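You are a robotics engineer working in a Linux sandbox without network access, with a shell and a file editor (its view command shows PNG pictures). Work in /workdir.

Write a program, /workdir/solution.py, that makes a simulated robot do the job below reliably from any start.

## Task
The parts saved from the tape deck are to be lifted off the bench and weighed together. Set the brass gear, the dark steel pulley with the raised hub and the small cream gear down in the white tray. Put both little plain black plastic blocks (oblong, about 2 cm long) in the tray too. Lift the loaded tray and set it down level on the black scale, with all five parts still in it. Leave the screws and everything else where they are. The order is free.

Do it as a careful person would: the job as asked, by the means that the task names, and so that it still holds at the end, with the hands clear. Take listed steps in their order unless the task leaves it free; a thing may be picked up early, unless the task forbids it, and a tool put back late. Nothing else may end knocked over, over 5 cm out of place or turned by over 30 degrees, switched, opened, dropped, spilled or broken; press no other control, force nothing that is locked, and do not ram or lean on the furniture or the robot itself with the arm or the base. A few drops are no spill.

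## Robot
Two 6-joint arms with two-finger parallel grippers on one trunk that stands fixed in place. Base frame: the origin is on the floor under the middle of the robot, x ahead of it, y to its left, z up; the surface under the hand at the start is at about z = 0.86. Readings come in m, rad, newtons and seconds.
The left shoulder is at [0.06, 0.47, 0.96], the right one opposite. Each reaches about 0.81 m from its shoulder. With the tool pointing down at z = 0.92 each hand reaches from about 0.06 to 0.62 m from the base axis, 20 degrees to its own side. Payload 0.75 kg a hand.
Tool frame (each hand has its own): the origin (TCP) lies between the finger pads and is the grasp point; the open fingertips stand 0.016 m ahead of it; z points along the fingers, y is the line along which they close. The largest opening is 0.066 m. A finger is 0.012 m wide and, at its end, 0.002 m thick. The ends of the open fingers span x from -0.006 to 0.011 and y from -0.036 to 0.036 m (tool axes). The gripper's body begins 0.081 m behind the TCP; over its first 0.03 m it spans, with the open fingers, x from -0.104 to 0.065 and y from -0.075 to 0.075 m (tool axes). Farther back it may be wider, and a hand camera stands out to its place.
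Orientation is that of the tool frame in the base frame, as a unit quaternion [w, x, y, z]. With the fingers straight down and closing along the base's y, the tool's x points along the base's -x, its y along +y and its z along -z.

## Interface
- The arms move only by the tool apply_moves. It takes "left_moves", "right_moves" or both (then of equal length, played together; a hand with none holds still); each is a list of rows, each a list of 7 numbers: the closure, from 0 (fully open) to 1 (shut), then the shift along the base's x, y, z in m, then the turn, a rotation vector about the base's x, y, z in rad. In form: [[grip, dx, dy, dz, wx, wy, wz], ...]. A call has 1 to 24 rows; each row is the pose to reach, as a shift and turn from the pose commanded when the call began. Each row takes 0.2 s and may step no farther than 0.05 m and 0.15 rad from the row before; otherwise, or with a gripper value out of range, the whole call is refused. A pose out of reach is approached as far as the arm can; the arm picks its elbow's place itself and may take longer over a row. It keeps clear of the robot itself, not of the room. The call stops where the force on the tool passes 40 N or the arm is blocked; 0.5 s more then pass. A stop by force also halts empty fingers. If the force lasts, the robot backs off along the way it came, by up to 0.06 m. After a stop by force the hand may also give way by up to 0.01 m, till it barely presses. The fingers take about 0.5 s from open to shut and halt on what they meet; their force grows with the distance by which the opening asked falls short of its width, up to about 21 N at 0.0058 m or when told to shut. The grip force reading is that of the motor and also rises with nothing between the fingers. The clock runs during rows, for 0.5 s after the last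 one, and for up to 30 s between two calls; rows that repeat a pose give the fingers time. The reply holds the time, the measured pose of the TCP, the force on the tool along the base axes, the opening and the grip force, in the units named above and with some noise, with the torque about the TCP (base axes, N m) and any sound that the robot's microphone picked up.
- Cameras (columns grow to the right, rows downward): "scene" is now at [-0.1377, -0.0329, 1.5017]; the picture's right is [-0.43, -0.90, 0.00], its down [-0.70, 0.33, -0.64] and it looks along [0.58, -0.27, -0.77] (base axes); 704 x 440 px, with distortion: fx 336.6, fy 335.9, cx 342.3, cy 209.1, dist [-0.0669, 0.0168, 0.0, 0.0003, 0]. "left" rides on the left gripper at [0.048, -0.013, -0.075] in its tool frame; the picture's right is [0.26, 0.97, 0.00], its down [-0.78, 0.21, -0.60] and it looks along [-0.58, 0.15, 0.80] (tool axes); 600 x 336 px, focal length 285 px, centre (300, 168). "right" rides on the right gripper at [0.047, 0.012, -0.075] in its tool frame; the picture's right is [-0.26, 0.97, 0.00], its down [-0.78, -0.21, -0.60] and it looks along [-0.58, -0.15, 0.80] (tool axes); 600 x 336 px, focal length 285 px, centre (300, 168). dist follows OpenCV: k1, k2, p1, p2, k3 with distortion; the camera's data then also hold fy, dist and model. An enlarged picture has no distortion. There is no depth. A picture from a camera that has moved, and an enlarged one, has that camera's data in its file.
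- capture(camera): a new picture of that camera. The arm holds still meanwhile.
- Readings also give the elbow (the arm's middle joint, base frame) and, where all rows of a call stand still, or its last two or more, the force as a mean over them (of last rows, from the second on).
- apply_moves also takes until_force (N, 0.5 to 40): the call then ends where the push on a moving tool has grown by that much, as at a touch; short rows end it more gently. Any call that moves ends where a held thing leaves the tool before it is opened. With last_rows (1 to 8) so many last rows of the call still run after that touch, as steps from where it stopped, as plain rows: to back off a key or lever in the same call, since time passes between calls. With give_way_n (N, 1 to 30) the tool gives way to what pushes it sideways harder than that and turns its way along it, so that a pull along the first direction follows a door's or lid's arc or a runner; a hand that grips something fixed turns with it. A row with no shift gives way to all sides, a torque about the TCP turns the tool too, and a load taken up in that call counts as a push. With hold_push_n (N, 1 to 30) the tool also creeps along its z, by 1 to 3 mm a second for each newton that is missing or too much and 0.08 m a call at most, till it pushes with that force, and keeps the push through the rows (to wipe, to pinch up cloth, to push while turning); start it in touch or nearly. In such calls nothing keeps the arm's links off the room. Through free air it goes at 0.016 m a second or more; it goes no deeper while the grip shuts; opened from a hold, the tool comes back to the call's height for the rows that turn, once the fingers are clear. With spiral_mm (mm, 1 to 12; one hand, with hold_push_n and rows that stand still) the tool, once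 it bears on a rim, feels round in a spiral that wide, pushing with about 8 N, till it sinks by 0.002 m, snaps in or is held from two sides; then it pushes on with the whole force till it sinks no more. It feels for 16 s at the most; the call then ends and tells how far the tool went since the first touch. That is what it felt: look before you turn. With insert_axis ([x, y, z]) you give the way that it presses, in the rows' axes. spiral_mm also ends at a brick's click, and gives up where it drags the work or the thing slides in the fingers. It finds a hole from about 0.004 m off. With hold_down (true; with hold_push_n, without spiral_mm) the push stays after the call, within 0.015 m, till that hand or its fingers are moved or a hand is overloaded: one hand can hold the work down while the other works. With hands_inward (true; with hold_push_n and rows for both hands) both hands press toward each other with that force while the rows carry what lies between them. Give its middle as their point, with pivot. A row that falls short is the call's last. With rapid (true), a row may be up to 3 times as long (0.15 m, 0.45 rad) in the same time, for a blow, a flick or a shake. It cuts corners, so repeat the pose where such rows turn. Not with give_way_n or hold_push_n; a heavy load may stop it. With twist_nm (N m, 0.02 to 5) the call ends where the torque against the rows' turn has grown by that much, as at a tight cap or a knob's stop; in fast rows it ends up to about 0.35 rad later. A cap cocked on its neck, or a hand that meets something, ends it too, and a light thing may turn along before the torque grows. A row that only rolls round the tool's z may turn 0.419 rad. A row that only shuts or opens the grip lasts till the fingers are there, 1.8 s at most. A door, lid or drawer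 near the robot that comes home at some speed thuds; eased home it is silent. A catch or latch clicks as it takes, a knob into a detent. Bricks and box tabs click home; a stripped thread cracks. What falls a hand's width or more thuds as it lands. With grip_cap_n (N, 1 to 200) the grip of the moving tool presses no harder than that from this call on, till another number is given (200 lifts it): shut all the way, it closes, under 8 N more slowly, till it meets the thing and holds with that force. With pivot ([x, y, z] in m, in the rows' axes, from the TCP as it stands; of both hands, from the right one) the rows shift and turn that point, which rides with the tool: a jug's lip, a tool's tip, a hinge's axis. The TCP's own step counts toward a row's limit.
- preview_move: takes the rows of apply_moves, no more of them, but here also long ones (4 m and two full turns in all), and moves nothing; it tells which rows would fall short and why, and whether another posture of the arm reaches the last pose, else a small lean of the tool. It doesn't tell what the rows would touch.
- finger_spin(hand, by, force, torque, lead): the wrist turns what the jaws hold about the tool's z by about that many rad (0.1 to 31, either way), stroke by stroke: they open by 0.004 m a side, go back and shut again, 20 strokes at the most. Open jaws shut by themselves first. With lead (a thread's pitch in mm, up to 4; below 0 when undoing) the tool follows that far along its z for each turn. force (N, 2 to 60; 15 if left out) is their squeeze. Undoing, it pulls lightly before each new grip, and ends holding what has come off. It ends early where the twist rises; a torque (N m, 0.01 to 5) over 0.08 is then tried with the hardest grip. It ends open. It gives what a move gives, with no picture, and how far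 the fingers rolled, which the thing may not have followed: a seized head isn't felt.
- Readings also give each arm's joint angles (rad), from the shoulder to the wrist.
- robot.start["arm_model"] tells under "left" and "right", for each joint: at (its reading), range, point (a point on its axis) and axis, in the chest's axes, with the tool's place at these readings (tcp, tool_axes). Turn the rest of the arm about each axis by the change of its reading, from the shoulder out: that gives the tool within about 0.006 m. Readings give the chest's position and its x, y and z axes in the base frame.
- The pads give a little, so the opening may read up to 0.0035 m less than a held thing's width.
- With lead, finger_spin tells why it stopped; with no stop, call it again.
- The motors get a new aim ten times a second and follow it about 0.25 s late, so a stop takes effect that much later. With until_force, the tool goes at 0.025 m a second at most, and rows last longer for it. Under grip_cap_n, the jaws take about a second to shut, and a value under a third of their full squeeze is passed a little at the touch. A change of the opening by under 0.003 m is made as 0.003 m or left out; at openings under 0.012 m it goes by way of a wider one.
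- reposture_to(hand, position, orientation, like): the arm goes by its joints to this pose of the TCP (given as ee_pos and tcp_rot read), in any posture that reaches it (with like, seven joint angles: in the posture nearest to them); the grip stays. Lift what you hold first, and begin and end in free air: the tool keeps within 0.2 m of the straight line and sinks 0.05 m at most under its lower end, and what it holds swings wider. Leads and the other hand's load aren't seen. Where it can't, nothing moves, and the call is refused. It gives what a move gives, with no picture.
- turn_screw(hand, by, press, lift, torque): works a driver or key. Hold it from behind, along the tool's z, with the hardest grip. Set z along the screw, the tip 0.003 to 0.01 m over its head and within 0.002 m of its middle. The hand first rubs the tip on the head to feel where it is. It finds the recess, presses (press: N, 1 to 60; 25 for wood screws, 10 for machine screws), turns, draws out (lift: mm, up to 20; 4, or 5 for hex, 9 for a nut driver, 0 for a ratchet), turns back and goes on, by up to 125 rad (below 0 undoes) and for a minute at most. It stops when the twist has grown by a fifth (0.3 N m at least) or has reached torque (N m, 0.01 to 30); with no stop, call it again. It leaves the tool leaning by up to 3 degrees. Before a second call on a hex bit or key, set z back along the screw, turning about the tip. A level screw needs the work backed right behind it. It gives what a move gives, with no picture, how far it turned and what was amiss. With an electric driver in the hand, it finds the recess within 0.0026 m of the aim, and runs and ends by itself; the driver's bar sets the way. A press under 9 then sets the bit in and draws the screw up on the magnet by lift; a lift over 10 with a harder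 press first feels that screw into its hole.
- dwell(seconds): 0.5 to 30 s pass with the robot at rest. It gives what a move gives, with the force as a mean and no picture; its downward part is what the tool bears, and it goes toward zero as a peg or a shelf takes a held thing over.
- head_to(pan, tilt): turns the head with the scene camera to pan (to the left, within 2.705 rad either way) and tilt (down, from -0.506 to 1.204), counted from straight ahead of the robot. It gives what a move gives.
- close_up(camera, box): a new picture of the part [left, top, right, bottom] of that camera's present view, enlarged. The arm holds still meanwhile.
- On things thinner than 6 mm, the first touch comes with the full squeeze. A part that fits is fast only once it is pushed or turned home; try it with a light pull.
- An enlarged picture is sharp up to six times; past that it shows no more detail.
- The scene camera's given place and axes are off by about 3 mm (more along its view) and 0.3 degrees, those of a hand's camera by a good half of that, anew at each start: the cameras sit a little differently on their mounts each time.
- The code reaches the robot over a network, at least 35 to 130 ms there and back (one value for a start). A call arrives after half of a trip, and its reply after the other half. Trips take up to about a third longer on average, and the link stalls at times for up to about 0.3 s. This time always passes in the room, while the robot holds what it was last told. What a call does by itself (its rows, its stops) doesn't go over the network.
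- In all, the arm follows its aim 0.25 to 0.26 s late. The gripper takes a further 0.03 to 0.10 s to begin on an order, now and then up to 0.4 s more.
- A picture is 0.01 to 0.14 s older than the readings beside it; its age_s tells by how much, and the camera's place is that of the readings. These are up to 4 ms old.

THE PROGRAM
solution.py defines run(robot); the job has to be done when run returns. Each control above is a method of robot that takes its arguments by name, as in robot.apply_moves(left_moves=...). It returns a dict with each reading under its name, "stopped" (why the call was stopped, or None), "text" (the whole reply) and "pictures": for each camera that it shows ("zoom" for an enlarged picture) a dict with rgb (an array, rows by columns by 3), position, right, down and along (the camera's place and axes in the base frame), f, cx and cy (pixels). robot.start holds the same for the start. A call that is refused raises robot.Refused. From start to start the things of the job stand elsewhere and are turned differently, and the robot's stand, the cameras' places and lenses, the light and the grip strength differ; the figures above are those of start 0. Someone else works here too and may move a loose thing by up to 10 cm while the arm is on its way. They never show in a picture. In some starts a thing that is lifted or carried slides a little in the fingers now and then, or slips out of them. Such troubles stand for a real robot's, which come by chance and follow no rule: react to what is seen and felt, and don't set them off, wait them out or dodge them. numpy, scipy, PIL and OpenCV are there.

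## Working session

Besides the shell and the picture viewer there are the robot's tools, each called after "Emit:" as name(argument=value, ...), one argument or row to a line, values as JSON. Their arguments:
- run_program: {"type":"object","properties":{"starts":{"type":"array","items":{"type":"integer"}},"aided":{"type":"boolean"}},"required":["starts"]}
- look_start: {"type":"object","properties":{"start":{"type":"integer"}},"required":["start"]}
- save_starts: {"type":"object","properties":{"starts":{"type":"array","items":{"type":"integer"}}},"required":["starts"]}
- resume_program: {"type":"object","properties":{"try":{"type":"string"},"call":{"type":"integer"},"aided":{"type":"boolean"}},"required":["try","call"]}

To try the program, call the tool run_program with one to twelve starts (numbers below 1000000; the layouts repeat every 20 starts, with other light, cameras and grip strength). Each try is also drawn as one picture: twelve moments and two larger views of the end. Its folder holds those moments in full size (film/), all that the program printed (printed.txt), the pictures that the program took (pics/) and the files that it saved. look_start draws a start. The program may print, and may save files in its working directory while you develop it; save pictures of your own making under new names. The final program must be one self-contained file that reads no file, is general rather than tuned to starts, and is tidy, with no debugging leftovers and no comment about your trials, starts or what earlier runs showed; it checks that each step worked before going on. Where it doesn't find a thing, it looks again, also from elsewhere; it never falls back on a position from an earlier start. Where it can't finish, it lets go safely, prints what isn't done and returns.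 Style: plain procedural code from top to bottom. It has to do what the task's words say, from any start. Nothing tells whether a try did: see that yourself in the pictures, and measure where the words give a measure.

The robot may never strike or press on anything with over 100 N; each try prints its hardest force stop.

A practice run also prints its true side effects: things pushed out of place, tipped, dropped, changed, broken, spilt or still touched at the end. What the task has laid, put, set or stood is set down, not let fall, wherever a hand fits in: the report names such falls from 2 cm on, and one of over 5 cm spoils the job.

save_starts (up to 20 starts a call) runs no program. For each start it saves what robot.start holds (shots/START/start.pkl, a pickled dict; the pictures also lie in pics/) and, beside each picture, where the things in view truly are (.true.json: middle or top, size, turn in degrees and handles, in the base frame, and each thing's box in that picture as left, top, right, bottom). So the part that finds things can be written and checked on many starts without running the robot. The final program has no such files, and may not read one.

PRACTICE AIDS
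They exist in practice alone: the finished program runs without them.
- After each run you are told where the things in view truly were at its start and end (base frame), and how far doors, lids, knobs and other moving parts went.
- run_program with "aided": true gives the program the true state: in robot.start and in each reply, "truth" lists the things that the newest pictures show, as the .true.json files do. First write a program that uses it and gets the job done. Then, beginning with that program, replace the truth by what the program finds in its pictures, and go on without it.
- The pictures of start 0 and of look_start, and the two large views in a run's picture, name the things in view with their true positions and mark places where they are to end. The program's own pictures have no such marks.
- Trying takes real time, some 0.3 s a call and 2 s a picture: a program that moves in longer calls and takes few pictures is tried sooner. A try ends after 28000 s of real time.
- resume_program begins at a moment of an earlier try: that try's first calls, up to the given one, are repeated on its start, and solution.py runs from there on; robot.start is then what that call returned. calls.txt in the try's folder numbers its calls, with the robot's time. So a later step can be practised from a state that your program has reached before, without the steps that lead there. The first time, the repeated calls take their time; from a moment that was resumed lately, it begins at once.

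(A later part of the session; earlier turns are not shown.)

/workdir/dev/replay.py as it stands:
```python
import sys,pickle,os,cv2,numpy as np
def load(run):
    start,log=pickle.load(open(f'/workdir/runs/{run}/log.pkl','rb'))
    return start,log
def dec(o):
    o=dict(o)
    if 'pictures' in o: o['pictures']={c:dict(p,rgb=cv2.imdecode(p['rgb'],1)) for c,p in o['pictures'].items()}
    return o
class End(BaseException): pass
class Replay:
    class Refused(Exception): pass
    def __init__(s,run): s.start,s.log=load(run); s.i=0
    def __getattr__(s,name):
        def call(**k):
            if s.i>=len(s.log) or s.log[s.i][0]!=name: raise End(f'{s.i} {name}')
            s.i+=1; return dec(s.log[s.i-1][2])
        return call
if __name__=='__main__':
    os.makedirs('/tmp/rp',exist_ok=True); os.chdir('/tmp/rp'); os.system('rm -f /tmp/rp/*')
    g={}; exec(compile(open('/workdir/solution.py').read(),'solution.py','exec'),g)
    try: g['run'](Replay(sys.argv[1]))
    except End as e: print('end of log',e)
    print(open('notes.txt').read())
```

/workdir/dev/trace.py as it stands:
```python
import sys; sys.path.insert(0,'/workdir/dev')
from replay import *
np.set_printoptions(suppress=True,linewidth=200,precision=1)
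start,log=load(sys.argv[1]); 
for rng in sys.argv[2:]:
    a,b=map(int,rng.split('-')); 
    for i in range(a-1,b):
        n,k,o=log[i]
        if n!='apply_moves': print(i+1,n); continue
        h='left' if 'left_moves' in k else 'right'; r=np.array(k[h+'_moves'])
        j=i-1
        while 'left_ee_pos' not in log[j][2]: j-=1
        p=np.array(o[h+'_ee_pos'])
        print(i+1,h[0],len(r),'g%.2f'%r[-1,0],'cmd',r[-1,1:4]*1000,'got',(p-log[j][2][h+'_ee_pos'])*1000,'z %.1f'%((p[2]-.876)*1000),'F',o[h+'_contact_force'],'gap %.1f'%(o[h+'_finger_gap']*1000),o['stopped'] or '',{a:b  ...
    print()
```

Emit:
run_program(
  starts=[202,210,211,212,214,217,218,219],
  aided=true,
)

```text
start 202: the program ran to its end; ended at 333 s after 310 calls; force stops 0; side effects: none; picture: runs/009_start202/film.png
truly, at the start (base frame, m): brass gear middle [0.227, 0.067, 0.866], turned 97.0 degrees; drip tray top [0.275, -0.103, 0.863], turned -178.0 degrees; drive pulley middle [0.313, 0.233, 0.867], turned -157.0 degrees; nylon pinion middle [0.43, 0.105, 0.866], turned 25.0 degrees; catch block middle [0.476, -0.164, 0.864], turned 37.0 degrees; drip tray middle [0.275, -0.103, 0.868], turned -178.0 degrees; catch block middle [0.407, -0.064, 0.864], turned 48.0 degrees; parts scale middle [0.288, -0.329, 0.869], turned -25.0 degrees; push rivet middle [0.524, -0.144, 0.863], turned -37.0 degrees; 3.5 x 10 mm tapping screw middle [0.517, -0.079, 0.862], turned 167.0 degrees; 3 x 10 mm flange screw middle [0.535, -0.173, 0.863], turned 41.0 degrees; thin panel nut middle [0.539, -0.148, 0.861], turned -72.0 degrees; 3 x 8 mm tapping screw middle [0.544, -0.18, 0.862], turned -37.0 degrees; 4.5 x 6 mm washer screw middle [0.547, -0.117, 0.866],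 turned -127.0 degrees; 3.5 x 8 mm mushroom head screw middle [0.549, -0.153, 0.863], turned -58.0 degrees; universal joint middle [0.556, -0.141, 0.867], turned 86.0 degrees
truly, at the end (base frame, m): brass gear middle [0.251, -0.314, 0.888], turned 20.0 degrees; drip tray top [0.286, -0.32, 0.881], turned 155.0 degrees; drive pulley middle [0.325, -0.327, 0.889], turned 157.0 degrees; nylon pinion middle [0.27, -0.277, 0.888], turned -50.0 degrees; catch block middle [0.284, -0.328, 0.886], turned -10.0 degrees; drip tray middle [0.286, -0.32, 0.886], turned 155.0 degrees; catch block middle [0.307, -0.365, 0.886], turned 66.0 degrees; parts scale middle [0.288, -0.329, 0.869], turned -26.0 degrees; parts scale tare button middle [0.301, -0.43, 0.879], slid to -0.0 (shut 0.0, open 0.002); wire basket middle [0.38, 0.35, 0.894], turned -90.0 degrees; felt oil applicator middle [0.28, -0.71, 0.886], turned -90.0 degrees; bath start key middle [0.498, 0.515, 0.901], slid to -0.0 (shut 0.0, open 0.002); jug of deionised water middle [0.34, 0.77, 0.994], turned 0.0 degrees; bath timer middle [0.492, 0.61, 0.895], turned to 0.0 degrees (shut -45.0, open 45.0); bath lid middle [0.568, 0.56, 0.992], turned to -0.0 degrees (shut 0.0, open 100.0); input selector middle [0.525, -0.57, 0.891], turned to -55.0 degrees (shut -55.0, open 55.0)
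truly, parts that move: bath start key slides from 0 (shut) to 2 (open) mm: -0 at the start, -0 to -0 on the way, -0 at the end; parts scale tare button slides from 0 (shut) to 2 (open) mm: -0 at the start, -0 to -0 on the way, -0 at the end; bath timer turns from -45 (shut) to 45 (open) degrees: 0 at the start, 0 to 0 on the way, 0 at the end; bath lid turns from 0 (shut) to 100 (open) degrees: -0 at the start, -0 to -0 on the way, -0 at the end; input selector turns from -55 (shut) to 55 (open) degrees: -55 at the start, -55 to -55 on the way, -55 at the end; volume knob turns from -135 (shut) to 135 (open) degrees: -135 at the start, -135 to -135 on the way, -135 at the end; joint cross turns from -40 (shut) to 40 (open) degrees: -30.9 at the start, -30.9 to -30.9 on the way, -30.9 at the end; joint yoke turns from -40 (shut) to 40 (open) degrees: 2.2 at the start, 2.2 to 2.2 on the way, 2.2 at the end
The tray stands on the scale with all five parts in it.

start 210: the program ran to its end; ended at 326 s after 299 calls; force stops 0; side effects: none; picture: runs/009_start210/film.png
truly, at the start (base frame, m): brass gear middle [0.289, 0.081, 0.866], turned -73.0 degrees; drip tray top [0.281, -0.103, 0.863], turned 153.0 degrees; drive pulley middle [0.35, 0.225, 0.867], turned -93.0 degrees; nylon pinion middle [0.406, 0.13, 0.866], turned -179.0 degrees; catch block middle [0.489, -0.136, 0.864], turned 130.0 degrees; drip tray middle [0.281, -0.103, 0.868], turned 153.0 degrees; catch block middle [0.295, 0.023, 0.864], turned -112.0 degrees; parts scale middle [0.345, -0.336, 0.869], turned 180.0 degrees; parts scale tare button middle [0.29, -0.25, 0.879], slid to -0.0 (shut 0.0, open 0.002); 4.5 x 6 mm washer screw middle [0.547, -0.117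, 0.866], turned -127.0 degrees; universal joint middle [0.556, -0.141, 0.867], turned 86.0 degrees; wire basket middle [0.38, 0.35, 0.894], turned -90.0 degrees; 5 x 6 mm washer screw middle [0.553, -0.108, 0.865], turned -167.0 degrees; stripped tape transport middle [0.515, 0.05, 0.868], turned -87.0 degrees; joint yoke middle [0.569, -0.147, 0.867], turned to 2.2 degrees (shut -40.0, open 40.0); thin panel nut middle [0.568, -0.114, 0.861], turned -46.0 degrees
truly, at the end (base frame, m): brass gear middle [0.387, -0.342, 0.888], turned -116.0 degrees; drip tray top [0.344, -0.346, 0.881], turned 179.0 degrees; drive pulley middle [0.305, -0.355, 0.889], turned -108.0 degrees; nylon pinion middle [0.315, -0.323, 0.888], turned 142.0 degrees; catch block middle [0.398, -0.388, 0.886], turned -173.0 degrees; drip tray middle [0.344, -0.346, 0.886], turned 179.0 degrees; catch block middle [0.355, -0.368, 0.886], turned -156.0 degrees; parts scale middle [0.345, -0.336, 0.869], turned -180.0 degrees; wire basket middle [0.38, 0.35, 0.894], turned -90.0 degrees; felt oil applicator middle [0.28, -0.71, 0.886], turned -90.0 degrees; bath start key middle [0.498, 0.515, 0.901], slid to -0.0 (shut 0.0, open 0.002); jug of deionised water middle [0.34, 0.77, 0.994], turned 0.0 degrees; bath timer middle [0.492, 0.61, 0.895], turned to 0.0 degrees (shut -45.0, open 45.0); input selector middle [0.525, -0.57, 0.891], turned to -55.0 degrees (shut -55.0, open 55.0); parts scale tare button middle [0.29, -0.25, 0.879], slid to -0.0 (shut 0.0, open 0.002); bath lid middle [0.568, 0.56, 0.992], turned to -0.0 degrees (shut 0.0, open 100.0)
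truly, parts that move: parts scale tare button slides from 0 (shut) to 2 (open) mm: -0 at the start, -0 to -0 on the way, -0 at the end; joint yoke turns from -40 (shut) to 40 (open) degrees: 2.2 at the start, 2.2 to 2.2 on the way, 2.2 at the end; bath start key slides from 0 (shut) to 2 (open) mm: -0 at the start, -0 to -0 on the way, -0 at the end; bath timer turns from -45 (shut) to 45 (open) degrees: 0 at the start, 0 to 0 on the way, 0 at the end; bath lid turns from 0 (shut) to 100 (open) degrees: -0 at the start, -0 to -0 on the way, -0 at the end; input selector turns from -55 (shut) to 55 (open) degrees: -55 at the start, -55 to -55 on the way, -55 at the end; volume knob turns from -135 (shut) to 135 (open) degrees: -135 at the start, -135 to -135 on the way, -135 at the end; joint cross turns from -40 (shut) to 40 (open) degrees: -30.9 at the start, -30.9 to -30.9 on the way, -30.9 at the end
The tray stands on the scale with all five parts in it.

start 211: the program ran to its end; ended at 326 s after 303 calls; force stops 0; side effects: none; picture: runs/009_start211/film.png
truly, at the start (base frame, m): brass gear middle [0.258, 0.11, 0.866], turned 13.0 degrees; drip tray top [0.277, -0.097, 0.863], turned -84.0 degrees; drive pulley middle [0.394, 0.178, 0.867], turned -176.0 degrees; nylon pinion middle [0.465, 0.174, 0.866], turned 27.0 degrees; catch block middle [0.434, -0.082, 0.864], turned -98.0 degrees; drip tray middle [0.277, -0.097, 0.868], turned -84.0 degrees; catch block middle [0.398, -0.062, 0.864], turned 135.0 degrees; parts scale middle [0.313, -0.424, 0.869], turned -11.0 degrees; push rivet middle [0.524, -0.144, 0.863], turned -37.0 degrees; 3.5 x 10 mm tapping screw middle [0.517, -0.079, 0.862], turned 167.0 degrees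; 3 x 10 mm flange screw middle [0.535, -0.173, 0.863], turned 41.0 degrees; thin panel nut middle [0.539, -0.148, 0.861], turned -72.0 degrees; 4.5 x 6 mm washer screw middle [0.547, -0.117, 0.866], turned -127.0 degrees; 3.5 x 8 mm mushroom head screw middle [0.549, -0.153, 0.863], turned -58.0 degrees; universal joint middle [0.556, -0.141, 0.867], turned 86.0 degrees; 3.5 x 4 mm flange screw middle [0.548, -0.103, 0.864], turned -90.0 degrees
truly, at the end (base frame, m): brass gear middle [0.266, -0.418, 0.888], turned -93.0 degrees; drip tray top [0.313, -0.416, 0.881], turned 169.0 degrees; drive pulley middle [0.365, -0.412, 0.889], turned 15.0 degrees; nylon pinion middle [0.314, -0.411, 0.888], turned -107.0 degrees; catch block middle [0.346, -0.453, 0.886], turned 74.0 degrees; drip tray middle [0.313, -0.416, 0.886], turned 169.0 degrees; catch block middle [0.28, -0.385, 0.886], turned 72.0 degrees; parts scale middle [0.313, -0.424, 0.869], turned -11.0 degrees; parts scale tare button middle [0.35, -0.519, 0.879], slid to -0.0 (shut 0.0, open 0.002); wire basket middle [0.38, 0.35, 0.894], turned -90.0 degrees; felt oil applicator middle [0.28, -0.71, 0.886], turned -90.0 degrees; bath start key middle [0.498, 0.515, 0.901], slid to -0.0 (shut 0.0, open 0.002); jug of deionised water middle [0.34, 0.77, 0.994], turned 0.0 degrees; bath timer middle [0.492, 0.61, 0.895], turned to 0.0 degrees (shut -45.0, open 45.0); input selector middle [0.525, -0.57, 0.891], turned to -55.0 degrees (shut -55.0, open 55.0); bath lid middle [0.568, 0.56, 0.992], turned to -0.0 degrees (shut 0.0, open 100.0)
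truly, parts that move: bath start key slides from 0 (shut) to 2 (open) mm: -0 at the start, -0 to -0 on the way, -0 at the end; parts scale tare button slides from 0 (shut) to 2 (open) mm: -0 at the start, -0 to -0 on the way, -0 at the end; bath timer turns from -45 (shut) to 45 (open) degrees: 0 at the start, 0 to 0 on the way, 0 at the end; bath lid turns from 0 (shut) to 100 (open) degrees: -0 at the start, -0 to -0 on the way, -0 at the end; input selector turns from -55 (shut) to 55 (open) degrees: -55 at the start, -55 to -55 on the way, -55 at the end; volume knob turns from -135 (shut) to 135 (open) degrees: -135 at the start, -135 to -135 on the way, -135 at the end; joint yoke turns from -40 (shut) to 40 (open) degrees: 2.2 at the start, 2.2 to 2.2 on the way, 2.2 at the end; dryer start key slides from 0 (shut) to 2 (open) mm: -0 at the start, -0 to -0 on the way, -0 at the end
The tray stands on the scale with all five parts in it.

start 212: the program ran to its end; ended at 319 s after 326 calls; force stops 0; side effects: none; picture: runs/009_start212/film.png
truly, at the start (base frame, m): brass gear middle [0.253, 0.136, 0.866], turned -129.0 degrees; drip tray top [0.303, -0.093, 0.863], turned -169.0 degrees; drive pulley middle [0.375, 0.182, 0.867], turned -54.0 degrees; nylon pinion middle [0.394, 0.116, 0.866], turned -9.0 degrees; catch block middle [0.453, -0.102, 0.864], turned 140.0 degrees; drip tray middle [0.303, -0.093, 0.868], turned -169.0 degrees; catch block middle [0.324, 0.05, 0.864], turned 128.0 degrees; parts scale middle [0.331, -0.404, 0.869], turned -9.0 degrees; stripped tape transport middle [0.515, 0.05, 0.868], turned -87.0 degrees; wire basket middle [0.38, 0.35, 0.894], turned -90.0 degrees; 4.5 x 6 mm washer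 screw middle [0.547, -0.117, 0.866], turned -127.0 degrees; channel bracket middle [0.559, -0.031, 0.864], turned -81.0 degrees; universal joint middle [0.556, -0.141, 0.867], turned 86.0 degrees; 5 x 6 mm washer screw middle [0.553, -0.108, 0.865], turned -167.0 degrees; sponge middle [0.51, 0.33, 0.876]; joint yoke middle [0.569, -0.147, 0.867], turned to 2.2 degrees (shut -40.0, open 40.0)
truly, at the end (base frame, m): brass gear middle [0.281, -0.394, 0.888], turned 162.0 degrees; drip tray top [0.323, -0.391, 0.881], turned 171.0 degrees; drive pulley middle [0.356, -0.37, 0.889], turned -102.0 degrees; nylon pinion middle [0.349, -0.418, 0.888], turned -44.0 degrees; catch block middle [0.38, -0.419, 0.886], turned 172.0 degrees; drip tray middle [0.323, -0.391, 0.886], turned 171.0 degrees; catch block middle [0.296, -0.36, 0.886], turned 72.0 degrees; parts scale middle [0.331, -0.404, 0.869], turned -9.0 degrees; parts scale tare button middle [0.372, -0.497, 0.879], slid to -0.0 (shut 0.0, open 0.002); wire basket middle [0.38, 0.35, 0.894], turned -90.0 degrees; felt oil applicator middle [0.28, -0.71, 0.886], turned -90.0 degrees; bath start key middle [0.498, 0.515, 0.901], slid to -0.0 (shut 0.0, open 0.002); bath timer middle [0.492, 0.61, 0.895], turned to 0.0 degrees (shut -45.0, open 45.0); input selector middle [0.525, -0.57, 0.891], turned to -55.0 degrees (shut -55.0, open 55.0); bath lid middle [0.568, 0.56, 0.992], turned to -0.0 degrees (shut 0.0, open 100.0); flat screwdriver middle [0.475, -0.68, 0.875], turned -87.0 degrees
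truly, parts that move: joint yoke turns from -40 (shut) to 40 (open) degrees: 2.2 at the start, 2.2 to 2.2 on the way, 2.2 at the end; bath start key slides from 0 (shut) to 2 (open) mm: -0 at the start, -0 to -0 on the way, -0 at the end; bath timer turns from -45 (shut) to 45 (open) degrees: 0 at the start, 0 to 0 on the way, 0 at the end; bath lid turns from 0 (shut) to 100 (open) degrees: -0 at the start, -0 to -0 on the way, -0 at the end; parts scale tare button slides from 0 (shut) to 2 (open) mm: -0 at the start, -0 to -0 on the way, -0 at the end; input selector turns from -55 (shut) to 55 (open) degrees: -55 at the start, -55 to -55 on the way, -55 at the end; volume knob turns from -135 (shut) to 135 (open) degrees: -135 at the start, -135 to -135 on the way, -135 at the end
The tray stands on the scale with all five parts in it.

start 214: the program ran to its end; ended at 371 s after 355 calls; force stops 0; side effects: none; picture: runs/009_start214/film.png
truly, at the start (base frame, m): brass gear middle [0.337, 0.136, 0.866], turned 177.0 degrees; drip tray top [0.335, -0.034, 0.863], turned 65.0 degrees; drive pulley middle [0.284, 0.306, 0.867], turned 157.0 degrees; nylon pinion middle [0.531, 0.196, 0.866], turned -115.0 degrees; catch block middle [0.515, -0.016, 0.864], turned 171.0 degrees; drip tray middle [0.335, -0.034, 0.868], turned 65.0 degrees; catch block middle [0.421, 0.163, 0.864], turned -174.0 degrees; parts scale middle [0.37, -0.297, 0.869], turned -173.0 degrees; parts scale tare button middle [0.305, -0.218, 0.879], slid to -0.0 (shut 0.0, open 0.002); 4.5 x 6 mm washer screw middle [0.597, -0.067, 0.866], turned -127.0 degrees; universal joint middle [0.606, -0.091, 0.867], turned 86.0 degrees; 5 x 6 mm washer screw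 middle [0.603, -0.058, 0.865], turned -167.0 degrees; stripped tape transport middle [0.565, 0.1, 0.868], turned -87.0 degrees; wire basket middle [0.43, 0.4, 0.894], turned -90.0 degrees; joint yoke middle [0.619, -0.097, 0.867], turned to 2.2 degrees (shut -40.0, open 40.0); channel bracket middle [0.609, 0.019, 0.864], turned -81.0 degrees
truly, at the end (base frame, m): brass gear middle [0.342, -0.325, 0.888], turned 103.0 degrees; drip tray top [0.375, -0.307, 0.881], turned 6.0 degrees; drive pulley middle [0.408, -0.297, 0.889], turned 43.0 degrees; nylon pinion middle [0.429, -0.335, 0.888], turned -98.0 degrees; catch block middle [0.316, -0.29, 0.886], turned 175.0 degrees; drip tray middle [0.375, -0.307, 0.886], turned 6.0 degrees; catch block middle [0.338, -0.279, 0.886], turned 90.0 degrees; parts scale middle [0.37, -0.297, 0.869], turned -173.0 degrees; felt oil applicator middle [0.33, -0.66, 0.886], turned -90.0 degrees; wire basket middle [0.43, 0.4, 0.894], turned -90.0 degrees; tin of oiled felt middle [0.43, -0.705, 0.866], turned -90.0 degrees; bath start key middle [0.548, 0.565, 0.901], slid to -0.0 (shut 0.0, open 0.002); parts scale tare button middle [0.305, -0.218, 0.879], slid to -0.0 (shut 0.0, open 0.002); flat screwdriver middle [0.525, -0.63, 0.875], turned -87.0 degrees; input selector middle [0.575, -0.52, 0.891], turned to -55.0 degrees (shut -55.0, open 55.0); jug of deionised water middle [0.39, 0.82, 0.994], turned 0.0 degrees
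truly, parts that move: parts scale tare button slides from 0 (shut) to 2 (open) mm: -0 at the start, -0 to -0 on the way, -0 at the end; joint yoke turns from -40 (shut) to 40 (open) degrees: 2.2 at the start, 2.2 to 2.2 on the way, 2.2 at the end; bath start key slides from 0 (shut) to 2 (open) mm: -0 at the start, -0 to -0 on the way, -0 at the end; bath timer turns from -45 (shut) to 45 (open) degrees: 0 at the start, 0 to 0 on the way, 0 at the end; input selector turns from -55 (shut) to 55 (open) degrees: -55 at the start, -55 to -55 on the way, -55 at the end; volume knob turns from -135 (shut) to 135 (open) degrees: -135 at the start, -135 to -135 on the way, -135 at the end
The tray stands on the scale with all five parts in it.

start 217: the program ran to its end; ended at 373 s after 359 calls; force stops 0; side effects: none; picture: runs/009_start217/film.png
truly, at the start (base frame, m): brass gear middle [0.219, 0.185, 0.866], turned -157.0 degrees; drip tray top [0.308, -0.091, 0.863], turned -86.0 degrees; drive pulley middle [0.381, 0.198, 0.867], turned 171.0 degrees; nylon pinion middle [0.406, 0.096, 0.866], turned -138.0 degrees; catch block middle [0.479, 0.027, 0.864], turned -20.0 degrees; drip tray middle [0.308, -0.091, 0.868], turned -86.0 degrees; catch block middle [0.356, 0.142, 0.864], turned 149.0 degrees; parts scale middle [0.31, -0.327, 0.869], turned -15.0 degrees; thin panel nut middle [0.539, -0.098, 0.861], turned -72.0 degrees; 4.5 x 6 mm washer screw middle [0.547, -0.067, 0.866], turned -127.0 degrees; 3.5 x 4 mm flange screw middle [0.548, -0.053, 0.864], turned -90.0 degrees; universal joint middle [0.556, -0.091, 0.867], turned 86.0 degrees; 5 x 6 mm washer screw middle [0.553, -0.058, 0.865], turned -167.0 degrees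; stripped tape transport middle [0.515, 0.1, 0.868], turned -87.0 degrees; joint yoke middle [0.569, -0.097, 0.867], turned to 2.2 degrees (shut -40.0, open 40.0); thin panel nut middle [0.568, -0.065, 0.861], turned -46.0 degrees
truly, at the end (base frame, m): brass gear middle [0.298, -0.311, 0.888], turned 88.0 degrees; drip tray top [0.317, -0.32, 0.881], turned 165.0 degrees; drive pulley middle [0.359, -0.317, 0.889], turned 45.0 degrees; nylon pinion middle [0.341, -0.348, 0.888], turned 94.0 degrees; catch block middle [0.536, 0.12, 0.865], turned 76.0 degrees; drip tray middle [0.317, -0.32, 0.886], turned 165.0 degrees; catch block middle [0.269, -0.285, 0.886], turned -15.0 degrees; parts scale middle [0.31, -0.327, 0.869], turned -15.0 degrees; parts scale tare button middle [0.341, -0.424, 0.879], slid to -0.0 (shut 0.0, open 0.002); wire basket middle [0.38, 0.4, 0.894], turned -90.0 degrees; felt oil applicator middle [0.28, -0.66, 0.886], turned -90.0 degrees; bath start key middle [0.498, 0.565, 0.901], slid to -0.0 (shut 0.0, open 0.002); flat screwdriver middle [0.475, -0.63, 0.875], turned -87.0 degrees; input selector middle [0.525, -0.52, 0.891], turned to -55.0 degrees (shut -55.0, open 55.0); tin of oiled felt middle [0.38, -0.705, 0.866], turned -90.0 degrees; bath lid middle [0.568, 0.61, 0.992], turned to -0.0 degrees (shut 0.0, open 100.0)
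truly, parts that move: joint yoke turns from -40 (shut) to 40 (open) degrees: 2.2 at the start, 2.2 to 2.2 on the way, 2.2 at the end; bath start key slides from 0 (shut) to 2 (open) mm: -0 at the start, -0 to -0 on the way, -0 at the end; parts scale tare button slides from 0 (shut) to 2 (open) mm: -0 at the start, -0 to -0 on the way, -0 at the end; input selector turns from -55 (shut) to 55 (open) degrees: -55 at the start, -55 to -55 on the way, -55 at the end; volume knob turns from -135 (shut) to 135 (open) degrees: -135 at the start, -135 to -135 on the way, -135 at the end; bath lid turns from 0 (shut) to 100 (open) degrees: -0 at the start, -0 to -0 on the way, -0 at the end; bath timer turns from -45 (shut) to 45 (open) degrees: 0 at the start, 0 to 0 on the way, 0 at the end
Not done: a block is not seen in the tray

start 218: the program ran to its end; ended at 476 s after 437 calls; force stops 1, the hardest at 40 N; side effects: none; picture: runs/009_start218/film.png
truly, at the start (base frame, m): brass gear middle [0.324, 0.211, 0.866], turned 78.0 degrees; drip tray top [0.362, -0.034, 0.863], turned -76.0 degrees; drive pulley middle [0.454, 0.285, 0.867], turned 172.0 degrees; nylon pinion middle [0.509, 0.189, 0.866], turned -8.0 degrees; catch block middle [0.549, -0.152, 0.864], turned 90.0 degrees; drip tray middle [0.362, -0.034, 0.868], turned -76.0 degrees; catch block middle [0.482, -0.039, 0.864], turned 12.0 degrees; parts scale middle [0.36, -0.312, 0.869], turned 137.0 degrees; parts scale tare button middle [0.378, -0.211, 0.879], slid to -0.0 (shut 0.0, open 0.002); wire basket middle [0.43, 0.4, 0.894], turned -90.0 degrees; stripped tape transport middle [0.565, 0.1, 0.868], turned -87.0 degrees; sponge middle [0.56, 0.38,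 0.876]; channel bracket middle [0.609, 0.019, 0.864], turned -81.0 degrees; 4.5 x 6 mm washer screw middle [0.597, -0.067, 0.866], turned -127.0 degrees; universal joint middle [0.606, -0.091, 0.867], turned 86.0 degrees; 5 x 6 mm washer screw middle [0.603, -0.058, 0.865], turned -167.0 degrees
truly, at the end (base frame, m): brass gear middle [0.311, -0.305, 0.888], turned -84.0 degrees; drip tray top [0.351, -0.323, 0.881], turned 137.0 degrees; drive pulley middle [0.388, -0.347, 0.889], turned -26.0 degrees; nylon pinion middle [0.35, -0.325, 0.888], turned -153.0 degrees; catch block middle [0.359, -0.38, 0.886], turned -131.0 degrees; drip tray middle [0.351, -0.323, 0.886], turned 137.0 degrees; parts scale middle [0.36, -0.312, 0.869], turned 138.0 degrees; felt oil applicator middle [0.33, -0.66, 0.886], turned -90.0 degrees; wire basket middle [0.43, 0.4, 0.894], turned -90.0 degrees; bath start key middle [0.548, 0.565, 0.901], slid to -0.0 (shut 0.0, open 0.002); tin of oiled felt middle [0.43, -0.705, 0.866], turned -90.0 degrees; flat screwdriver middle [0.525, -0.63, 0.875], turned -87.0 degrees; input selector middle [0.575, -0.52, 0.891], turned to -55.0 degrees (shut -55.0, open 55.0); parts scale tare button middle [0.378, -0.211, 0.879], slid to -0.0 (shut 0.0, open 0.002); jug of deionised water middle [0.39, 0.82, 0.994], turned 0.0 degrees; bath timer middle [0.542, 0.66, 0.895], turned to 0.0 degrees (shut -45.0, open 45.0)
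truly, parts that move: parts scale tare button slides from 0 (shut) to 2 (open) mm: -0 at the start, -0 to -0 on the way, -0 at the end; bath start key slides from 0 (shut) to 2 (open) mm: -0 at the start, -0 to -0 on the way, -0 at the end; bath timer turns from -45 (shut) to 45 (open) degrees: 0 at the start, 0 to 0 on the way, 0 at the end; input selector turns from -55 (shut) to 55 (open) degrees: -55 at the start, -55 to -55 on the way, -55 at the end; volume knob turns from -135 (shut) to 135 (open) degrees: -135 at the start, -135 to -135 on the way, -135 at the end; joint yoke turns from -40 (shut) to 40 (open) degrees: 2.2 at the start, 2.2 to 2.2 on the way, 2.2 at the end; joint cross turns from -40 (shut) to 40 (open) degrees: -30.9 at the start, -30.9 to -30.9 on the way, -30.9 at the end; test key slides from 0 (shut) to 2 (open) mm: -0 at the start, -0 to -0 on the way, -0 at the end
Not done: a block is not seen in the tray

start 219: the program ran to its end; ended at 392 s after 390 calls; force stops 0; side effects: none; picture: runs/009_start219/film.png
truly, at the start (base frame, m): brass gear middle [0.381, 0.132, 0.866], turned -170.0 degrees; drip tray top [0.379, -0.091, 0.863], turned 176.0 degrees; drive pulley middle [0.502, 0.152, 0.867], turned -68.0 degrees; nylon pinion middle [0.29, 0.105, 0.866], turned 115.0 degrees; catch block middle [0.513, -0.038, 0.864], turned 28.0 degrees; drip tray middle [0.379, -0.091, 0.868], turned 176.0 degrees; catch block middle [0.536, -0.121, 0.864], turned -168.0 degrees; parts scale middle [0.39, -0.316, 0.869], turned 9.0 degrees; parts scale tare button middle [0.457, -0.393, 0.879], slid to -0.0 (shut 0.0, open 0.002); 4.5 x 6 mm washer screw middle [0.597, -0.117, 0.866], turned -127.0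 degrees; universal joint middle [0.606, -0.141, 0.867], turned 86.0 degrees; stripped tape transport middle [0.565, 0.05, 0.868], turned -87.0 degrees; 5 x 6 mm washer screw middle [0.603, -0.108, 0.865], turned -167.0 degrees; joint yoke middle [0.619, -0.147, 0.867], turned to 2.2 degrees (shut -40.0, open 40.0); wire basket middle [0.43, 0.35, 0.894], turned -90.0 degrees; channel bracket middle [0.609, -0.031, 0.864], turned -81.0 degrees
truly, at the end (base frame, m): brass gear middle [0.348, -0.315, 0.888], turned -174.0 degrees; drip tray top [0.385, -0.306, 0.881], turned -171.0 degrees; drive pulley middle [0.414, -0.298, 0.889], turned -77.0 degrees; nylon pinion middle [0.352, -0.277, 0.888], turned 133.0 degrees; catch block middle [0.443, -0.335, 0.886], turned 97.0 degrees; drip tray middle [0.385, -0.306, 0.886], turned -171.0 degrees; parts scale middle [0.39, -0.316, 0.869], turned 9.0 degrees; felt oil applicator middle [0.33, -0.71, 0.886], turned -90.0 degrees; wire basket middle [0.43, 0.35, 0.894], turned -90.0 degrees; parts scale tare button middle [0.457, -0.393, 0.879], slid to -0.0 (shut 0.0, open 0.002); jug of deionised water middle [0.39, 0.77, 0.994], turned 0.0 degrees; bath start key middle [0.548, 0.515, 0.901], slid to -0.0 (shut 0.0, open 0.002); bath timer middle [0.542, 0.61, 0.895], turned to 0.0 degrees (shut -45.0, open 45.0); bath lid middle [0.618, 0.56, 0.992], turned to -0.0 degrees (shut 0.0, open 100.0); input selector middle [0.575, -0.57, 0.891], turned to -55.0 degrees (shut -55.0, open 55.0); flat screwdriver middle [0.525, -0.68, 0.875], turned -87.0 degrees
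truly, parts that move: parts scale tare button slides from 0 (shut) to 2 (open) mm: -0 at the start, -0 to -0 on the way, -0 at the end; joint yoke turns from -40 (shut) to 40 (open) degrees: 2.2 at the start, 2.2 to 2.2 on the way, 2.2 at the end; bath start key slides from 0 (shut) to 2 (open) mm: -0 at the start, -0 to -0 on the way, -0 at the end; bath timer turns from -45 (shut) to 45 (open) degrees: 0 at the start, 0 to 0 on the way, 0 at the end; bath lid turns from 0 (shut) to 100 (open) degrees: -0 at the start, -0 to -0 on the way, -0 at the end; input selector turns from -55 (shut) to 55 (open) degrees: -55 at the start, -55 to -55 on the way, -55 at the end; volume knob turns from -135 (shut) to 135 (open) degrees: -135 at the start, -135 to -135 on the way, -135 at the end
Not done: a block is not seen in the tray
```

```bash
cd /workdir && cat > dev/ev.py <<'E'
"""truth changes of the job's things, call by call (aided runs)"""
import sys; sys.path.insert(0,'/workdir/dev')
from replay import *
np.set_printoptions(suppress=True,precision=3)
NM=['brass gear','drive pulley','nylon pinion','catch block','drip tray','parts scale']
for r in sys.argv[1:]:
    start,log=load(r); last={}; print('==',r)
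    for i,(n,k,o) in enumerate(log):
        for t in o.get('truth',[]):
            if t['name'] in NM and 'centre' in t:
                key=t['name'].split()[-1]+('%d'%round(t['size'][1]*1000) if 'block' in t['name'] else '')
                c=np.array(t['centre'])
                if key not in last or np.linalg.norm(c-last[key])>0.008:
                    if key in last and ('-a' in os.environ.get('O','') or not abs(c[2]-0.887)<0.003): print(' ',i+1,key,last[key],'->',c,'tilt',t['tilt'],'yaw',t['yaw'])
                    last[key]=c
E
python3 dev/ev.py 009_start217 009_start218 009_start219 | grep -E "==|block|scale"; for s in 217 218 219; do echo == $s; grep -E "survey|STOP|search|transfer" runs/009_start$s/notes.txt | cut -c1-130; done
```

```text
== 009_start217
  188 block9 [0.479 0.027 0.864] -> [0.536 0.12  0.865] tilt 0 yaw 76.0
  217 block12 [0.356 0.142 0.864] -> [0.356 0.145 0.873] tilt 21 yaw 146.0
  219 block12 [0.357 0.143 0.888] -> [0.357 0.145 0.905] tilt 22 yaw 147.0
  220 block12 [0.357 0.145 0.905] -> [0.349 0.102 0.919] tilt 22 yaw 139.0
  221 block12 [0.349 0.102 0.919] -> [0.339 0.054 0.905] tilt 22 yaw 130.0
  222 block12 [0.339 0.054 0.905] -> [0.33  0.004 0.905] tilt 22 yaw 121.0
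  223 block12 [0.33  0.004 0.905] -> [ 0.318 -0.049  0.904] tilt 22 yaw 111.0
  224 block12 [ 0.318 -0.049  0.904] -> [ 0.307 -0.101  0.906] tilt 22 yaw 101.0
  225 block12 [ 0.307 -0.101  0.906] -> [ 0.296 -0.153  0.905] tilt 22 yaw 91.0
  227 block12 [ 0.296 -0.153  0.905] -> [ 0.295 -0.156  0.891] tilt 22 yaw 90.0
  231 block12 [ 0.295 -0.156  0.891] -> [ 0.294 -0.153  0.882] tilt 23 yaw 90.0
  233 block12 [ 0.294 -0.153  0.882] -> [ 0.297 -0.148  0.868] tilt 0 yaw 95.0
  328 block12 [ 0.297 -0.148  0.868] -> [ 0.295 -0.146  0.882] tilt 2 yaw 95.0
  329 block12 [ 0.295 -0.146  0.882] -> [ 0.293 -0.147  0.908] tilt 1 yaw 95.0
  330 block12 [ 0.293 -0.147  0.908] -> [ 0.286 -0.166  0.915] tilt 0 yaw 84.0
  331 block12 [ 0.286 -0.166  0.915] -> [ 0.273 -0.192  0.911] tilt 0 yaw 73.0
  332 block12 [ 0.273 -0.192  0.911] -> [ 0.264 -0.211  0.91 ] tilt 0 yaw 62.0
  333 block12 [ 0.264 -0.211  0.91 ] -> [ 0.262 -0.229  0.911] tilt 1 yaw 49.0
  334 block12 [ 0.262 -0.229  0.911] -> [ 0.261 -0.246  0.91 ] tilt 1 yaw 36.0
  335 block12 [ 0.261 -0.246  0.91 ] -> [ 0.261 -0.259  0.91 ] tilt 0 yaw 24.0
  336 block12 [ 0.261 -0.259  0.91 ] -> [ 0.26  -0.267  0.909] tilt 0 yaw 11.0
  337 block12 [ 0.26  -0.267  0.909] -> [ 0.265 -0.275  0.908] tilt 0 yaw -2.0
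  340 block12 [ 0.265 -0.275  0.908] -> [ 0.273 -0.278  0.903] tilt 4 yaw -15.0
  342 block12 [ 0.273 -0.278  0.903] -> [ 0.271 -0.28   0.895] tilt 3 yaw -15.0
== 009_start218
  187 block12 [ 0.482 -0.039  0.864] -> [ 0.697 -0.241  0.864] tilt 112 yaw 84.0
  222 block9 [ 0.549 -0.152  0.864] -> [ 0.551 -0.15   0.881] tilt 2 yaw 83.0
  223 block9 [ 0.551 -0.15   0.881] -> [ 0.548 -0.151  0.897] tilt 0 yaw 83.0
  224 block9 [ 0.548 -0.151  0.897] -> [ 0.528 -0.127  0.901] tilt 1 yaw 73.0
  225 block9 [ 0.528 -0.127  0.901] -> [ 0.501 -0.102  0.898] tilt 2 yaw 63.0
  226 block9 [ 0.501 -0.102  0.898] -> [ 0.474 -0.074  0.897] tilt 3 yaw 51.0
  227 block9 [ 0.474 -0.074  0.897] -> [ 0.445 -0.045  0.899] tilt 3 yaw 39.0
  228 block9 [ 0.445 -0.045  0.899] -> [ 0.417 -0.013  0.917] tilt 2 yaw 27.0
  229 block9 [ 0.417 -0.013  0.917] -> [0.389 0.016 0.903] tilt 1 yaw 16.0
  231 block9 [0.389 0.016 0.903] -> [0.388 0.019 0.882] tilt 2 yaw 15.0
  240 block9 [0.388 0.019 0.882] -> [0.386 0.015 0.87 ] tilt 1 yaw 16.0
  405 block9 [0.386 0.015 0.87 ] -> [0.385 0.015 0.89 ] tilt 2 yaw 16.0
  406 block9 [0.385 0.015 0.89 ] -> [0.383 0.016 0.907] tilt 1 yaw 17.0
  407 block9 [0.383 0.016 0.907] -> [ 0.4   -0.025  0.914] tilt 1 yaw 3.0
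  408 block9 [ 0.4   -0.025  0.914] -> [ 0.41  -0.077  0.91 ] tilt 0 yaw -13.0
  409 block9 [ 0.41  -0.077  0.91 ] -> [ 0.414 -0.126  0.911] tilt 0 yaw -27.0
  410 block9 [ 0.414 -0.126  0.911] -> [ 0.42  -0.175  0.912] tilt 1 yaw -42.0
  411 block9 [ 0.42  -0.175  0.912] -> [ 0.42  -0.222  0.912] tilt 1 yaw -57.0
  412 block9 [ 0.42  -0.222  0.912] -> [ 0.415 -0.264  0.911] tilt 1 yaw -71.0
  413 block9 [ 0.415 -0.264  0.911] -> [ 0.403 -0.302  0.91 ] tilt 0 yaw -86.0
  414 block9 [ 0.403 -0.302  0.91 ] -> [ 0.389 -0.334  0.909] tilt 1 yaw -101.0
  415 block9 [ 0.389 -0.334  0.909] -> [ 0.376 -0.357  0.908] tilt 1 yaw -115.0
  416 block9 [ 0.376 -0.357  0.908] -> [ 0.361 -0.376  0.907] tilt 1 yaw -130.0
  420 block9 [ 0.361 -0.376  0.907] -> [ 0.363 -0.377  0.895] tilt 4 yaw -130.0
== 009_start219
  187 block9 [ 0.513 -0.038  0.864] -> [ 0.514 -0.038  0.878] tilt 1 yaw 22.0
  188 block9 [ 0.514 -0.038  0.878] -> [ 0.514 -0.039  0.895] tilt 0 yaw 22.0
  189 block9 [ 0.514 -0.039  0.895] -> [ 0.489 -0.066  0.905] tilt 1 yaw 36.0
  190 block9 [ 0.489 -0.066  0.905] -> [ 0.459 -0.098  0.9  ] tilt 1 yaw 50.0
  191 block9 [ 0.459 -0.098  0.9  ] -> [ 0.434 -0.128  0.9  ] tilt 1 yaw 64.0
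  193 block9 [ 0.434 -0.128  0.9  ] -> [ 0.428 -0.139  0.9  ] tilt 1 yaw 82.0
  198 block9 [ 0.428 -0.139  0.9  ] -> [ 0.429 -0.136  0.89 ] tilt 3 yaw 83.0
  199 block9 [ 0.429 -0.136  0.89 ] -> [ 0.427 -0.138  0.877] tilt 2 yaw 82.0
  203 block9 [ 0.427 -0.138  0.877] -> [ 0.427 -0.138  0.868] tilt 1 yaw 82.0
  237 block12 [ 0.536 -0.121  0.864] -> [ 0.674 -0.102  0.864] tilt 0 yaw 116.0
  363 block9 [ 0.427 -0.138  0.868] -> [ 0.431 -0.14   0.884] tilt 2 yaw 84.0
  364 block9 [ 0.431 -0.14   0.884] -> [ 0.432 -0.142  0.909] tilt 1 yaw 83.0
  365 block9 [ 0.432 -0.142  0.909] -> [ 0.437 -0.168  0.915] tilt 1 yaw 85.0
  366 block9 [ 0.437 -0.168  0.915] -> [ 0.435 -0.201  0.909] tilt 0 yaw 87.0
  367 block9 [ 0.435 -0.201  0.909] -> [ 0.439 -0.247  0.911] tilt 1 yaw 90.0
  368 block9 [ 0.439 -0.247  0.911] -> [ 0.442 -0.289  0.912] tilt 0 yaw 93.0
  369 block9 [ 0.442 -0.289  0.912] -> [ 0.445 -0.339  0.911] tilt 0 yaw 96.0
  374 block9 [ 0.445 -0.339  0.911] -> [ 0.445 -0.335  0.894] tilt 2 yaw 97.0
== 217
[12] survey pulley 0.386 0.204, gear 0.223 0.190, pinion 0.411 0.101, block 0.484 0.032, block 0.360 0.147,
[19] transfer left [ 0.386  0.204  0.86  -1.184  0.2    0.   ] [ 0.301 -0.048  0.864 -1.485  0.2   -0.   ]
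[65] survey gear 0.223 0.190, pinion 0.411 0.101, block 0.484 0.032, block 0.360 0.147,
[65] transfer left [ 0.223  0.19   0.86  -1.044  0.35   0.   ] [ 0.316 -0.107  0.864 -1.153  0.35   0.   ]
[112] survey pinion 0.411 0.101, block 0.360 0.147, block 0.484 0.032,
[112] transfer left [ 0.412  0.101  0.86  -0.06   0.35   0.   ] [ 0.339 -0.055  0.864 -0.382  0.35   0.   ]
[157] survey block 0.484 0.032, block 0.360 0.147,
[163] transfer right [0.484 0.032 0.86  1.303 0.62  0.   ] [ 0.291 -0.139  0.864  0.96   0.62   0.   ]
[188] STOPPED stopped in row 6 (right hand): the held thing left the tool; the commanded pose is now the measured one
[204] survey block 0.360 0.147,
[204] transfer left [ 0.36   0.147  0.86  -0.455  0.62   0.   ] [ 0.301 -0.148  0.864 -1.549  0.62  -0.   ]
[258] search left 0
[260] search left 0
[262] search left 0
[264] search left 0
[267] search right 0
[269] search right 0
[271] search right 0
[273] search right 0
[289] search left 0
[291] search left 0
[293] search left 0
[295] search left 0
[298] search right 0
[300] search right 0
[302] search right 0
[304] search right 0
== 218
[12] survey pulley 0.451 0.283, gear 0.322 0.209, pinion 0.506 0.187, block 0.480 -0.041, block 0.547 -0.154,
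[18] transfer left [ 0.451  0.283  0.86  -0.446  0.     0.   ] [ 0.342  0.001  0.864 -1.38   0.    -0.   ]
[64] survey gear 0.321 0.209, pinion 0.506 0.187, block 0.480 -0.041, block 0.547 -0.154,
[64] transfer left [ 0.321  0.209  0.86  -0.786  0.35   0.   ] [ 0.38  -0.073  0.864 -1.038  0.35   0.   ]
[108] survey pinion 0.506 0.187, block 0.480 -0.041, block 0.547 -0.154,
[108] transfer left [ 0.506  0.187  0.86  -1.065  0.2    0.   ] [ 0.361 -0.036  0.864 -1.034  0.2    0.   ]
[160] survey block 0.480 -0.041, block 0.547 -0.154,
[166] transfer right [ 0.48  -0.041  0.86  -0.     0.35   0.   ] [ 0.386  0.012  0.864  0.276  0.35  -0.   ]
[187] STOPPED stopped in row 1 (right hand): the force on the tool passed its limit at 40 N (the readings are from after the stop)
[200] survey block 0.547 -0.154, block 0.703 -0.244,
[200] transfer right [ 0.547 -0.154  0.86   1.526  0.35   0.   ] [ 0.386  0.012  0.864  0.276  0.35  -0.   ]
[258] survey block 0.703 -0.244,
[258] transfer right [ 0.703 -0.244  0.86   0.205  0.62   0.   ] [ 0.337 -0.088  0.864  0.244  0.62  -0.   ]
[274] survey block 0.703 -0.244,
[274] transfer right [ 0.703 -0.244  0.86   0.268  0.62   0.   ] [ 0.337 -0.088  0.864  0.244  0.62  -0.   ]
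[290] survey block 0.703 -0.244,
[290] transfer right [ 0.703 -0.244  0.86   0.268  0.62   0.   ] [ 0.337 -0.088  0.864  0.244  0.62  -0.   ]
[307] survey block 0.703 -0.244,
[307] transfer right [ 0.703 -0.244  0.86   0.268  0.62   0.   ] [ 0.337 -0.088  0.864  0.244  0.62  -0.   ]
[335] search left 0
[337] search left 0
[339] search left 0
[341] search left 0
[344] search right 0
[346] search right 0
[348] search right 0
[350] search right 0
[366] search left 0
[368] search left 0
[370] search left 0
[372] search left 0
[375] search right 0
[377] search right 0
[379] search right 0
[381] search right 0
== 219
[12] survey pulley 0.504 0.150, gear 0.383 0.130, pinion 0.291 0.103, block 0.515 -0.041, block 0.537 -0.124,
[19] transfer left [ 0.504  0.15   0.86  -0.625  0.5    0.   ] [ 0.412 -0.087  0.864 -1.008  0.5    0.   ]
[66] survey gear 0.383 0.130, pinion 0.291 0.103, block 0.515 -0.041, block 0.537 -0.124,
[66] transfer left [ 0.382  0.13   0.86  -0.813  0.35   0.   ] [ 0.337 -0.094  0.864 -1.114  0.35   0.   ]
[115] survey pinion 0.291 0.103, block 0.515 -0.041, block 0.537 -0.124,
[121] transfer right [0.291 0.103 0.86  1.187 0.35  0.   ] [ 0.347 -0.06   0.864  1.31   0.35   0.   ]
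[167] survey block 0.515 -0.041, block 0.537 -0.124,
[167] transfer right [ 0.515 -0.041  0.86   0.393  0.35   0.   ] [ 0.426 -0.138  0.864  1.437  0.35   0.   ]
[218] survey block 0.537 -0.124,
[218] transfer right [ 0.538 -0.124  0.86   0.062  0.2    0.   ] [ 0.443 -0.076  0.864  0.449  0.2   -0.   ]
[250] survey block 0.677 -0.106,
[258] survey block 0.677 -0.106,
[266] survey block 0.677 -0.106,
[274] survey block 0.677 -0.106,
[294] search left 0
[296] search left 0
[298] search left 0
[300] search left 0
[303] search right 0
[305] search right 0
[307] search right 0
[309] search right 0
[325] search left 0
[327] search left 0
[329] search left 0
[331] search left 0
[334] search right 0
[336] search right 0
[338] search right 0
[340] search right 0
```

```bash
cd /workdir && for a in "217 178-189" "218 178-188" "219 228-238"; do set -- $a; python3 dev/trace.py 009_start$1 $2 | cut -c1-112; done; grep -E "^\[(17|18)[0-9]\] (sight|down|gap)" runs/009_start21{7,8}/notes.txt | cut -c10-120; grep -E "^\[(22|23)[0-9]\] (sight|down|gap)" runs/009_start219/notes.txt | cut -c1-110; ls runs/009_start217/v1[678]*sight* runs/009_start218/v1[678]*sight* runs/009_start219/v2[23]*sight*
```

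```text
178 r 1 g0.42 cmd [-0.2 -0.2 -3. ] got [0.1 0.  0. ] z 13.6 F [2.1, 2.0, 3.5] gap 38.0  
179 r 1 g0.42 cmd [-0.2 -0.2 -3. ] got [-0.1  0.4  0.2] z 13.8 F [2.2, 2.4, 4.3] gap 38.0  
180 r 1 g0.42 cmd [-0.2 -0.2 -3. ] got [ 0.  -0.2 -1.2] z 12.6 F [-5.2, -5.6, 3.1] gap 38.0  
181 r 1 g0.42 cmd [-0.2 -0.2 -3. ] got [ 0.6  0.3 -0.8] z 11.8 F [4.3, 3.1, 6.8] gap 38.0  
182 r 1 g0.42 cmd [-0.2 -0.2 -3. ] got [-1.1 -0.4 -2.6] z 9.2 F [4.1, 4.0, 5.7] gap 38.0  
183 r 1 g0.42 cmd [-0.2 -0.3 -3. ] got [-0.5 -1.1 -4.1] z 5.1 F [-10.5, -10.5, 3.9] gap 38.0  
184 r 1 g0.42 cmd [-0.3 -0.3 -3. ] got [ 0.1  0.1 -0.1] z 5.0 F [-4.6, -6.0, 7.4] gap 38.0  
185 r 1 g0.42 cmd [-0.3 -0.3 -3. ] got [ 0.1  0.  -0.1] z 4.9 F [-16.0, -16.8, 6.0] gap 38.0  
186 capture
187 r 2 g1.00 cmd [0. 0. 0.] got [ 3.6 -2.2  0.1] z 5.0 F [-11.7, -14.3, 6.1] gap 14.5  
188 r 6 g1.00 cmd [ 2.9  3.  34. ] got [-2.2  3.3  9.7] z 14.7 F [0.4, 0.8, 0.1] gap 0.0 stopped in row 6 (right
189 r 2 g1.00 cmd [0.7 0.7 9.2] got [ 0.  -0.1  0. ] z 14.7 F [-1.4, -3.2, -4.6] gap 0.0  

178 r 1 g0.52 cmd [-0.2 -0.3 -3. ] got [0.3 0.6 0.2] z 14.0 F [1.8, 3.5, 3.5] gap 31.0  
179 r 1 g0.52 cmd [-0.2 -0.3 -3. ] got [0.  0.5 0. ] z 14.0 F [-6.7, -7.8, -0.5] gap 31.0  
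180 r 1 g0.52 cmd [-0.2 -0.3 -3. ] got [-0.2 -0.3 -0.1] z 13.9 F [-8.2, -9.7, 0.8] gap 31.0  
181 r 1 g0.52 cmd [-0.2 -0.3 -3. ] got [ 0.  -0.2 -0.8] z 13.1 F [-2.6, -3.2, 4.9] gap 31.0  
182 r 1 g0.52 cmd [-0.2 -0.3 -3. ] got [-0.3  0.1 -3.4] z 9.7 F [-4.6, -4.5, 3.6] gap 31.0  
183 r 1 g0.52 cmd [-0.2 -0.3 -3. ] got [ 0.2 -0.9 -2.5] z 7.2 F [-7.0, -9.2, 1.7] gap 31.0  
184 r 1 g0.52 cmd [-0.2 -0.3 -3. ] got [ 0.1 -0.3 -0.8] z 6.4 F [-9.6, -10.6, 5.6] gap 31.0  
185 r 1 g0.52 cmd [-0.2 -0.3 -3. ] got [0.  0.3 0. ] z 6.4 F [3.2, 6.4, 10.4] gap 31.4  
186 capture
187 r 2 g1.00 cmd [0. 0. 0.] got [ 0.5 -0.8 -0.2] z 6.2 F [2.6, 5.3, 3.0] gap 0.0 stopped in row 1 (right hand):
188 r 2 g0.52 cmd [0. 0. 0.] got [-0.2  1.   0.2] z 6.4 F [7.0, 12.1, 3.0] gap 30.7  

228 r 1 g0.52 cmd [-0.3 -0.2 -3.3] got [0.3 0.3 0.1] z 10.8 F [-5.5, -4.3, 0.6] gap 31.3  
229 r 1 g0.52 cmd [-0.3 -0.3 -3.4] got [0.6 0.  0.2] z 11.0 F [0.9, 0.7, 3.2] gap 31.3  
230 r 1 g0.52 cmd [-0.4 -0.3 -3.6] got [-0.3 -0.2 -0.1] z 10.9 F [-7.9, -5.9, 2.0] gap 31.3  
231 r 1 g0.52 cmd [-0.4 -0.3 -3.5] got [ 0.3  0.4 -2.5] z 8.4 F [-10.1, -7.4, 1.1] gap 31.3  
232 r 1 g0.52 cmd [-0.3 -0.2 -3. ] got [-0.8 -0.7 -2.9] z 5.5 F [6.1, 5.2, 5.6] gap 31.3  
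233 r 1 g0.52 cmd [-0.3 -0.2 -3. ] got [-0.4 -0.2 -3.4] z 2.1 F [-20.9, -15.0, 0.4] gap 31.0  
234 r 1 g0.52 cmd [-0.3 -0.2 -3. ] got [ 0.2  0.2 -0.1] z 2.0 F [2.6, 2.5, 9.4] gap 31.6  
235 r 1 g0.52 cmd [-0.3 -0.2 -3. ] got [-0.1 -0.1  0. ] z 2.0 F [-15.0, -10.8, 5.0] gap 31.3  
236 capture
237 r 2 g1.00 cmd [0. 0. 0.] got [ 2.7 -6.6 -0.1] z 1.9 F [-15.5, -13.4, 8.4] gap 0.0  
238 r 2 g0.52 cmd [0. 0. 0.] got [-2.7  7.7  0.3] z 2.2 F [-10.0, -6.7, 6.0] gap 30.7  

start217/notes.txt:[185] down [-1.096 -0.883 -1.623] [-0.747 -0.032  0.321] [-16.0, -16.8, 6.0]
start217/notes.txt:[186] sight block [-0.281  1.687  0.   ] 0.5625 0.4235
start217/notes.txt:[187] gap 0.0145 0.0165
start218/notes.txt:[170] sight block [-0.422 -1.828  0.   ] 0.8281 0.6619
start218/notes.txt:[185] down [-0.503 -1.903 -1.302] [ 0.317 -0.052  0.441] [3.2, 6.4, 10.4]
start218/notes.txt:[186] sight block [0.281 0.    0.   ] 0.6719 0.582
start218/notes.txt:[187] gap 0 0.0095
[222] sight block [-4.5  5.5  0. ] 0.6719 0.4956
[235] down [ 0.778 -1.762 -0.366] [ 0.401 -0.177  0.194] [-15.0, -10.8, 5.0]
[236] sight block [-1.266  1.266  0.   ] 0.4375 0.4263
[237] gap 0 0.0095
runs/009_start217/v168_sight.jpg
runs/009_start217/v186_sight.jpg
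runs/009_start218/v170_sight.jpg
runs/009_start218/v186_sight.jpg
runs/009_start219/v222_sight.jpg
runs/009_start219/v236_sight.jpg
```

```bash
cd /workdir && python3 - <<'E'
import sys; sys.path.insert(0,'dev')
from replay import *
ims=[]
for r,cs in (('009_start217',(168,186)),('009_start218',(170,186)),('009_start219',(222,236))):
    s,l=load(r); col=[]
    for c in cs:
        p=list(dec(l[c-1][2])['pictures'].values())[0]; im=p['rgb'][...,::-1]
        im=np.uint8(255*(im[40:240,170:430]/255.)**0.6); col.append(cv2.resize(im,None,fx=2,fy=2,interpolation=cv2.INTER_CUBIC))
    ims.append(np.vstack(col))
cv2.imwrite('/tmp/t.png',np.hstack(ims))
E
```

```text
(no output)
```

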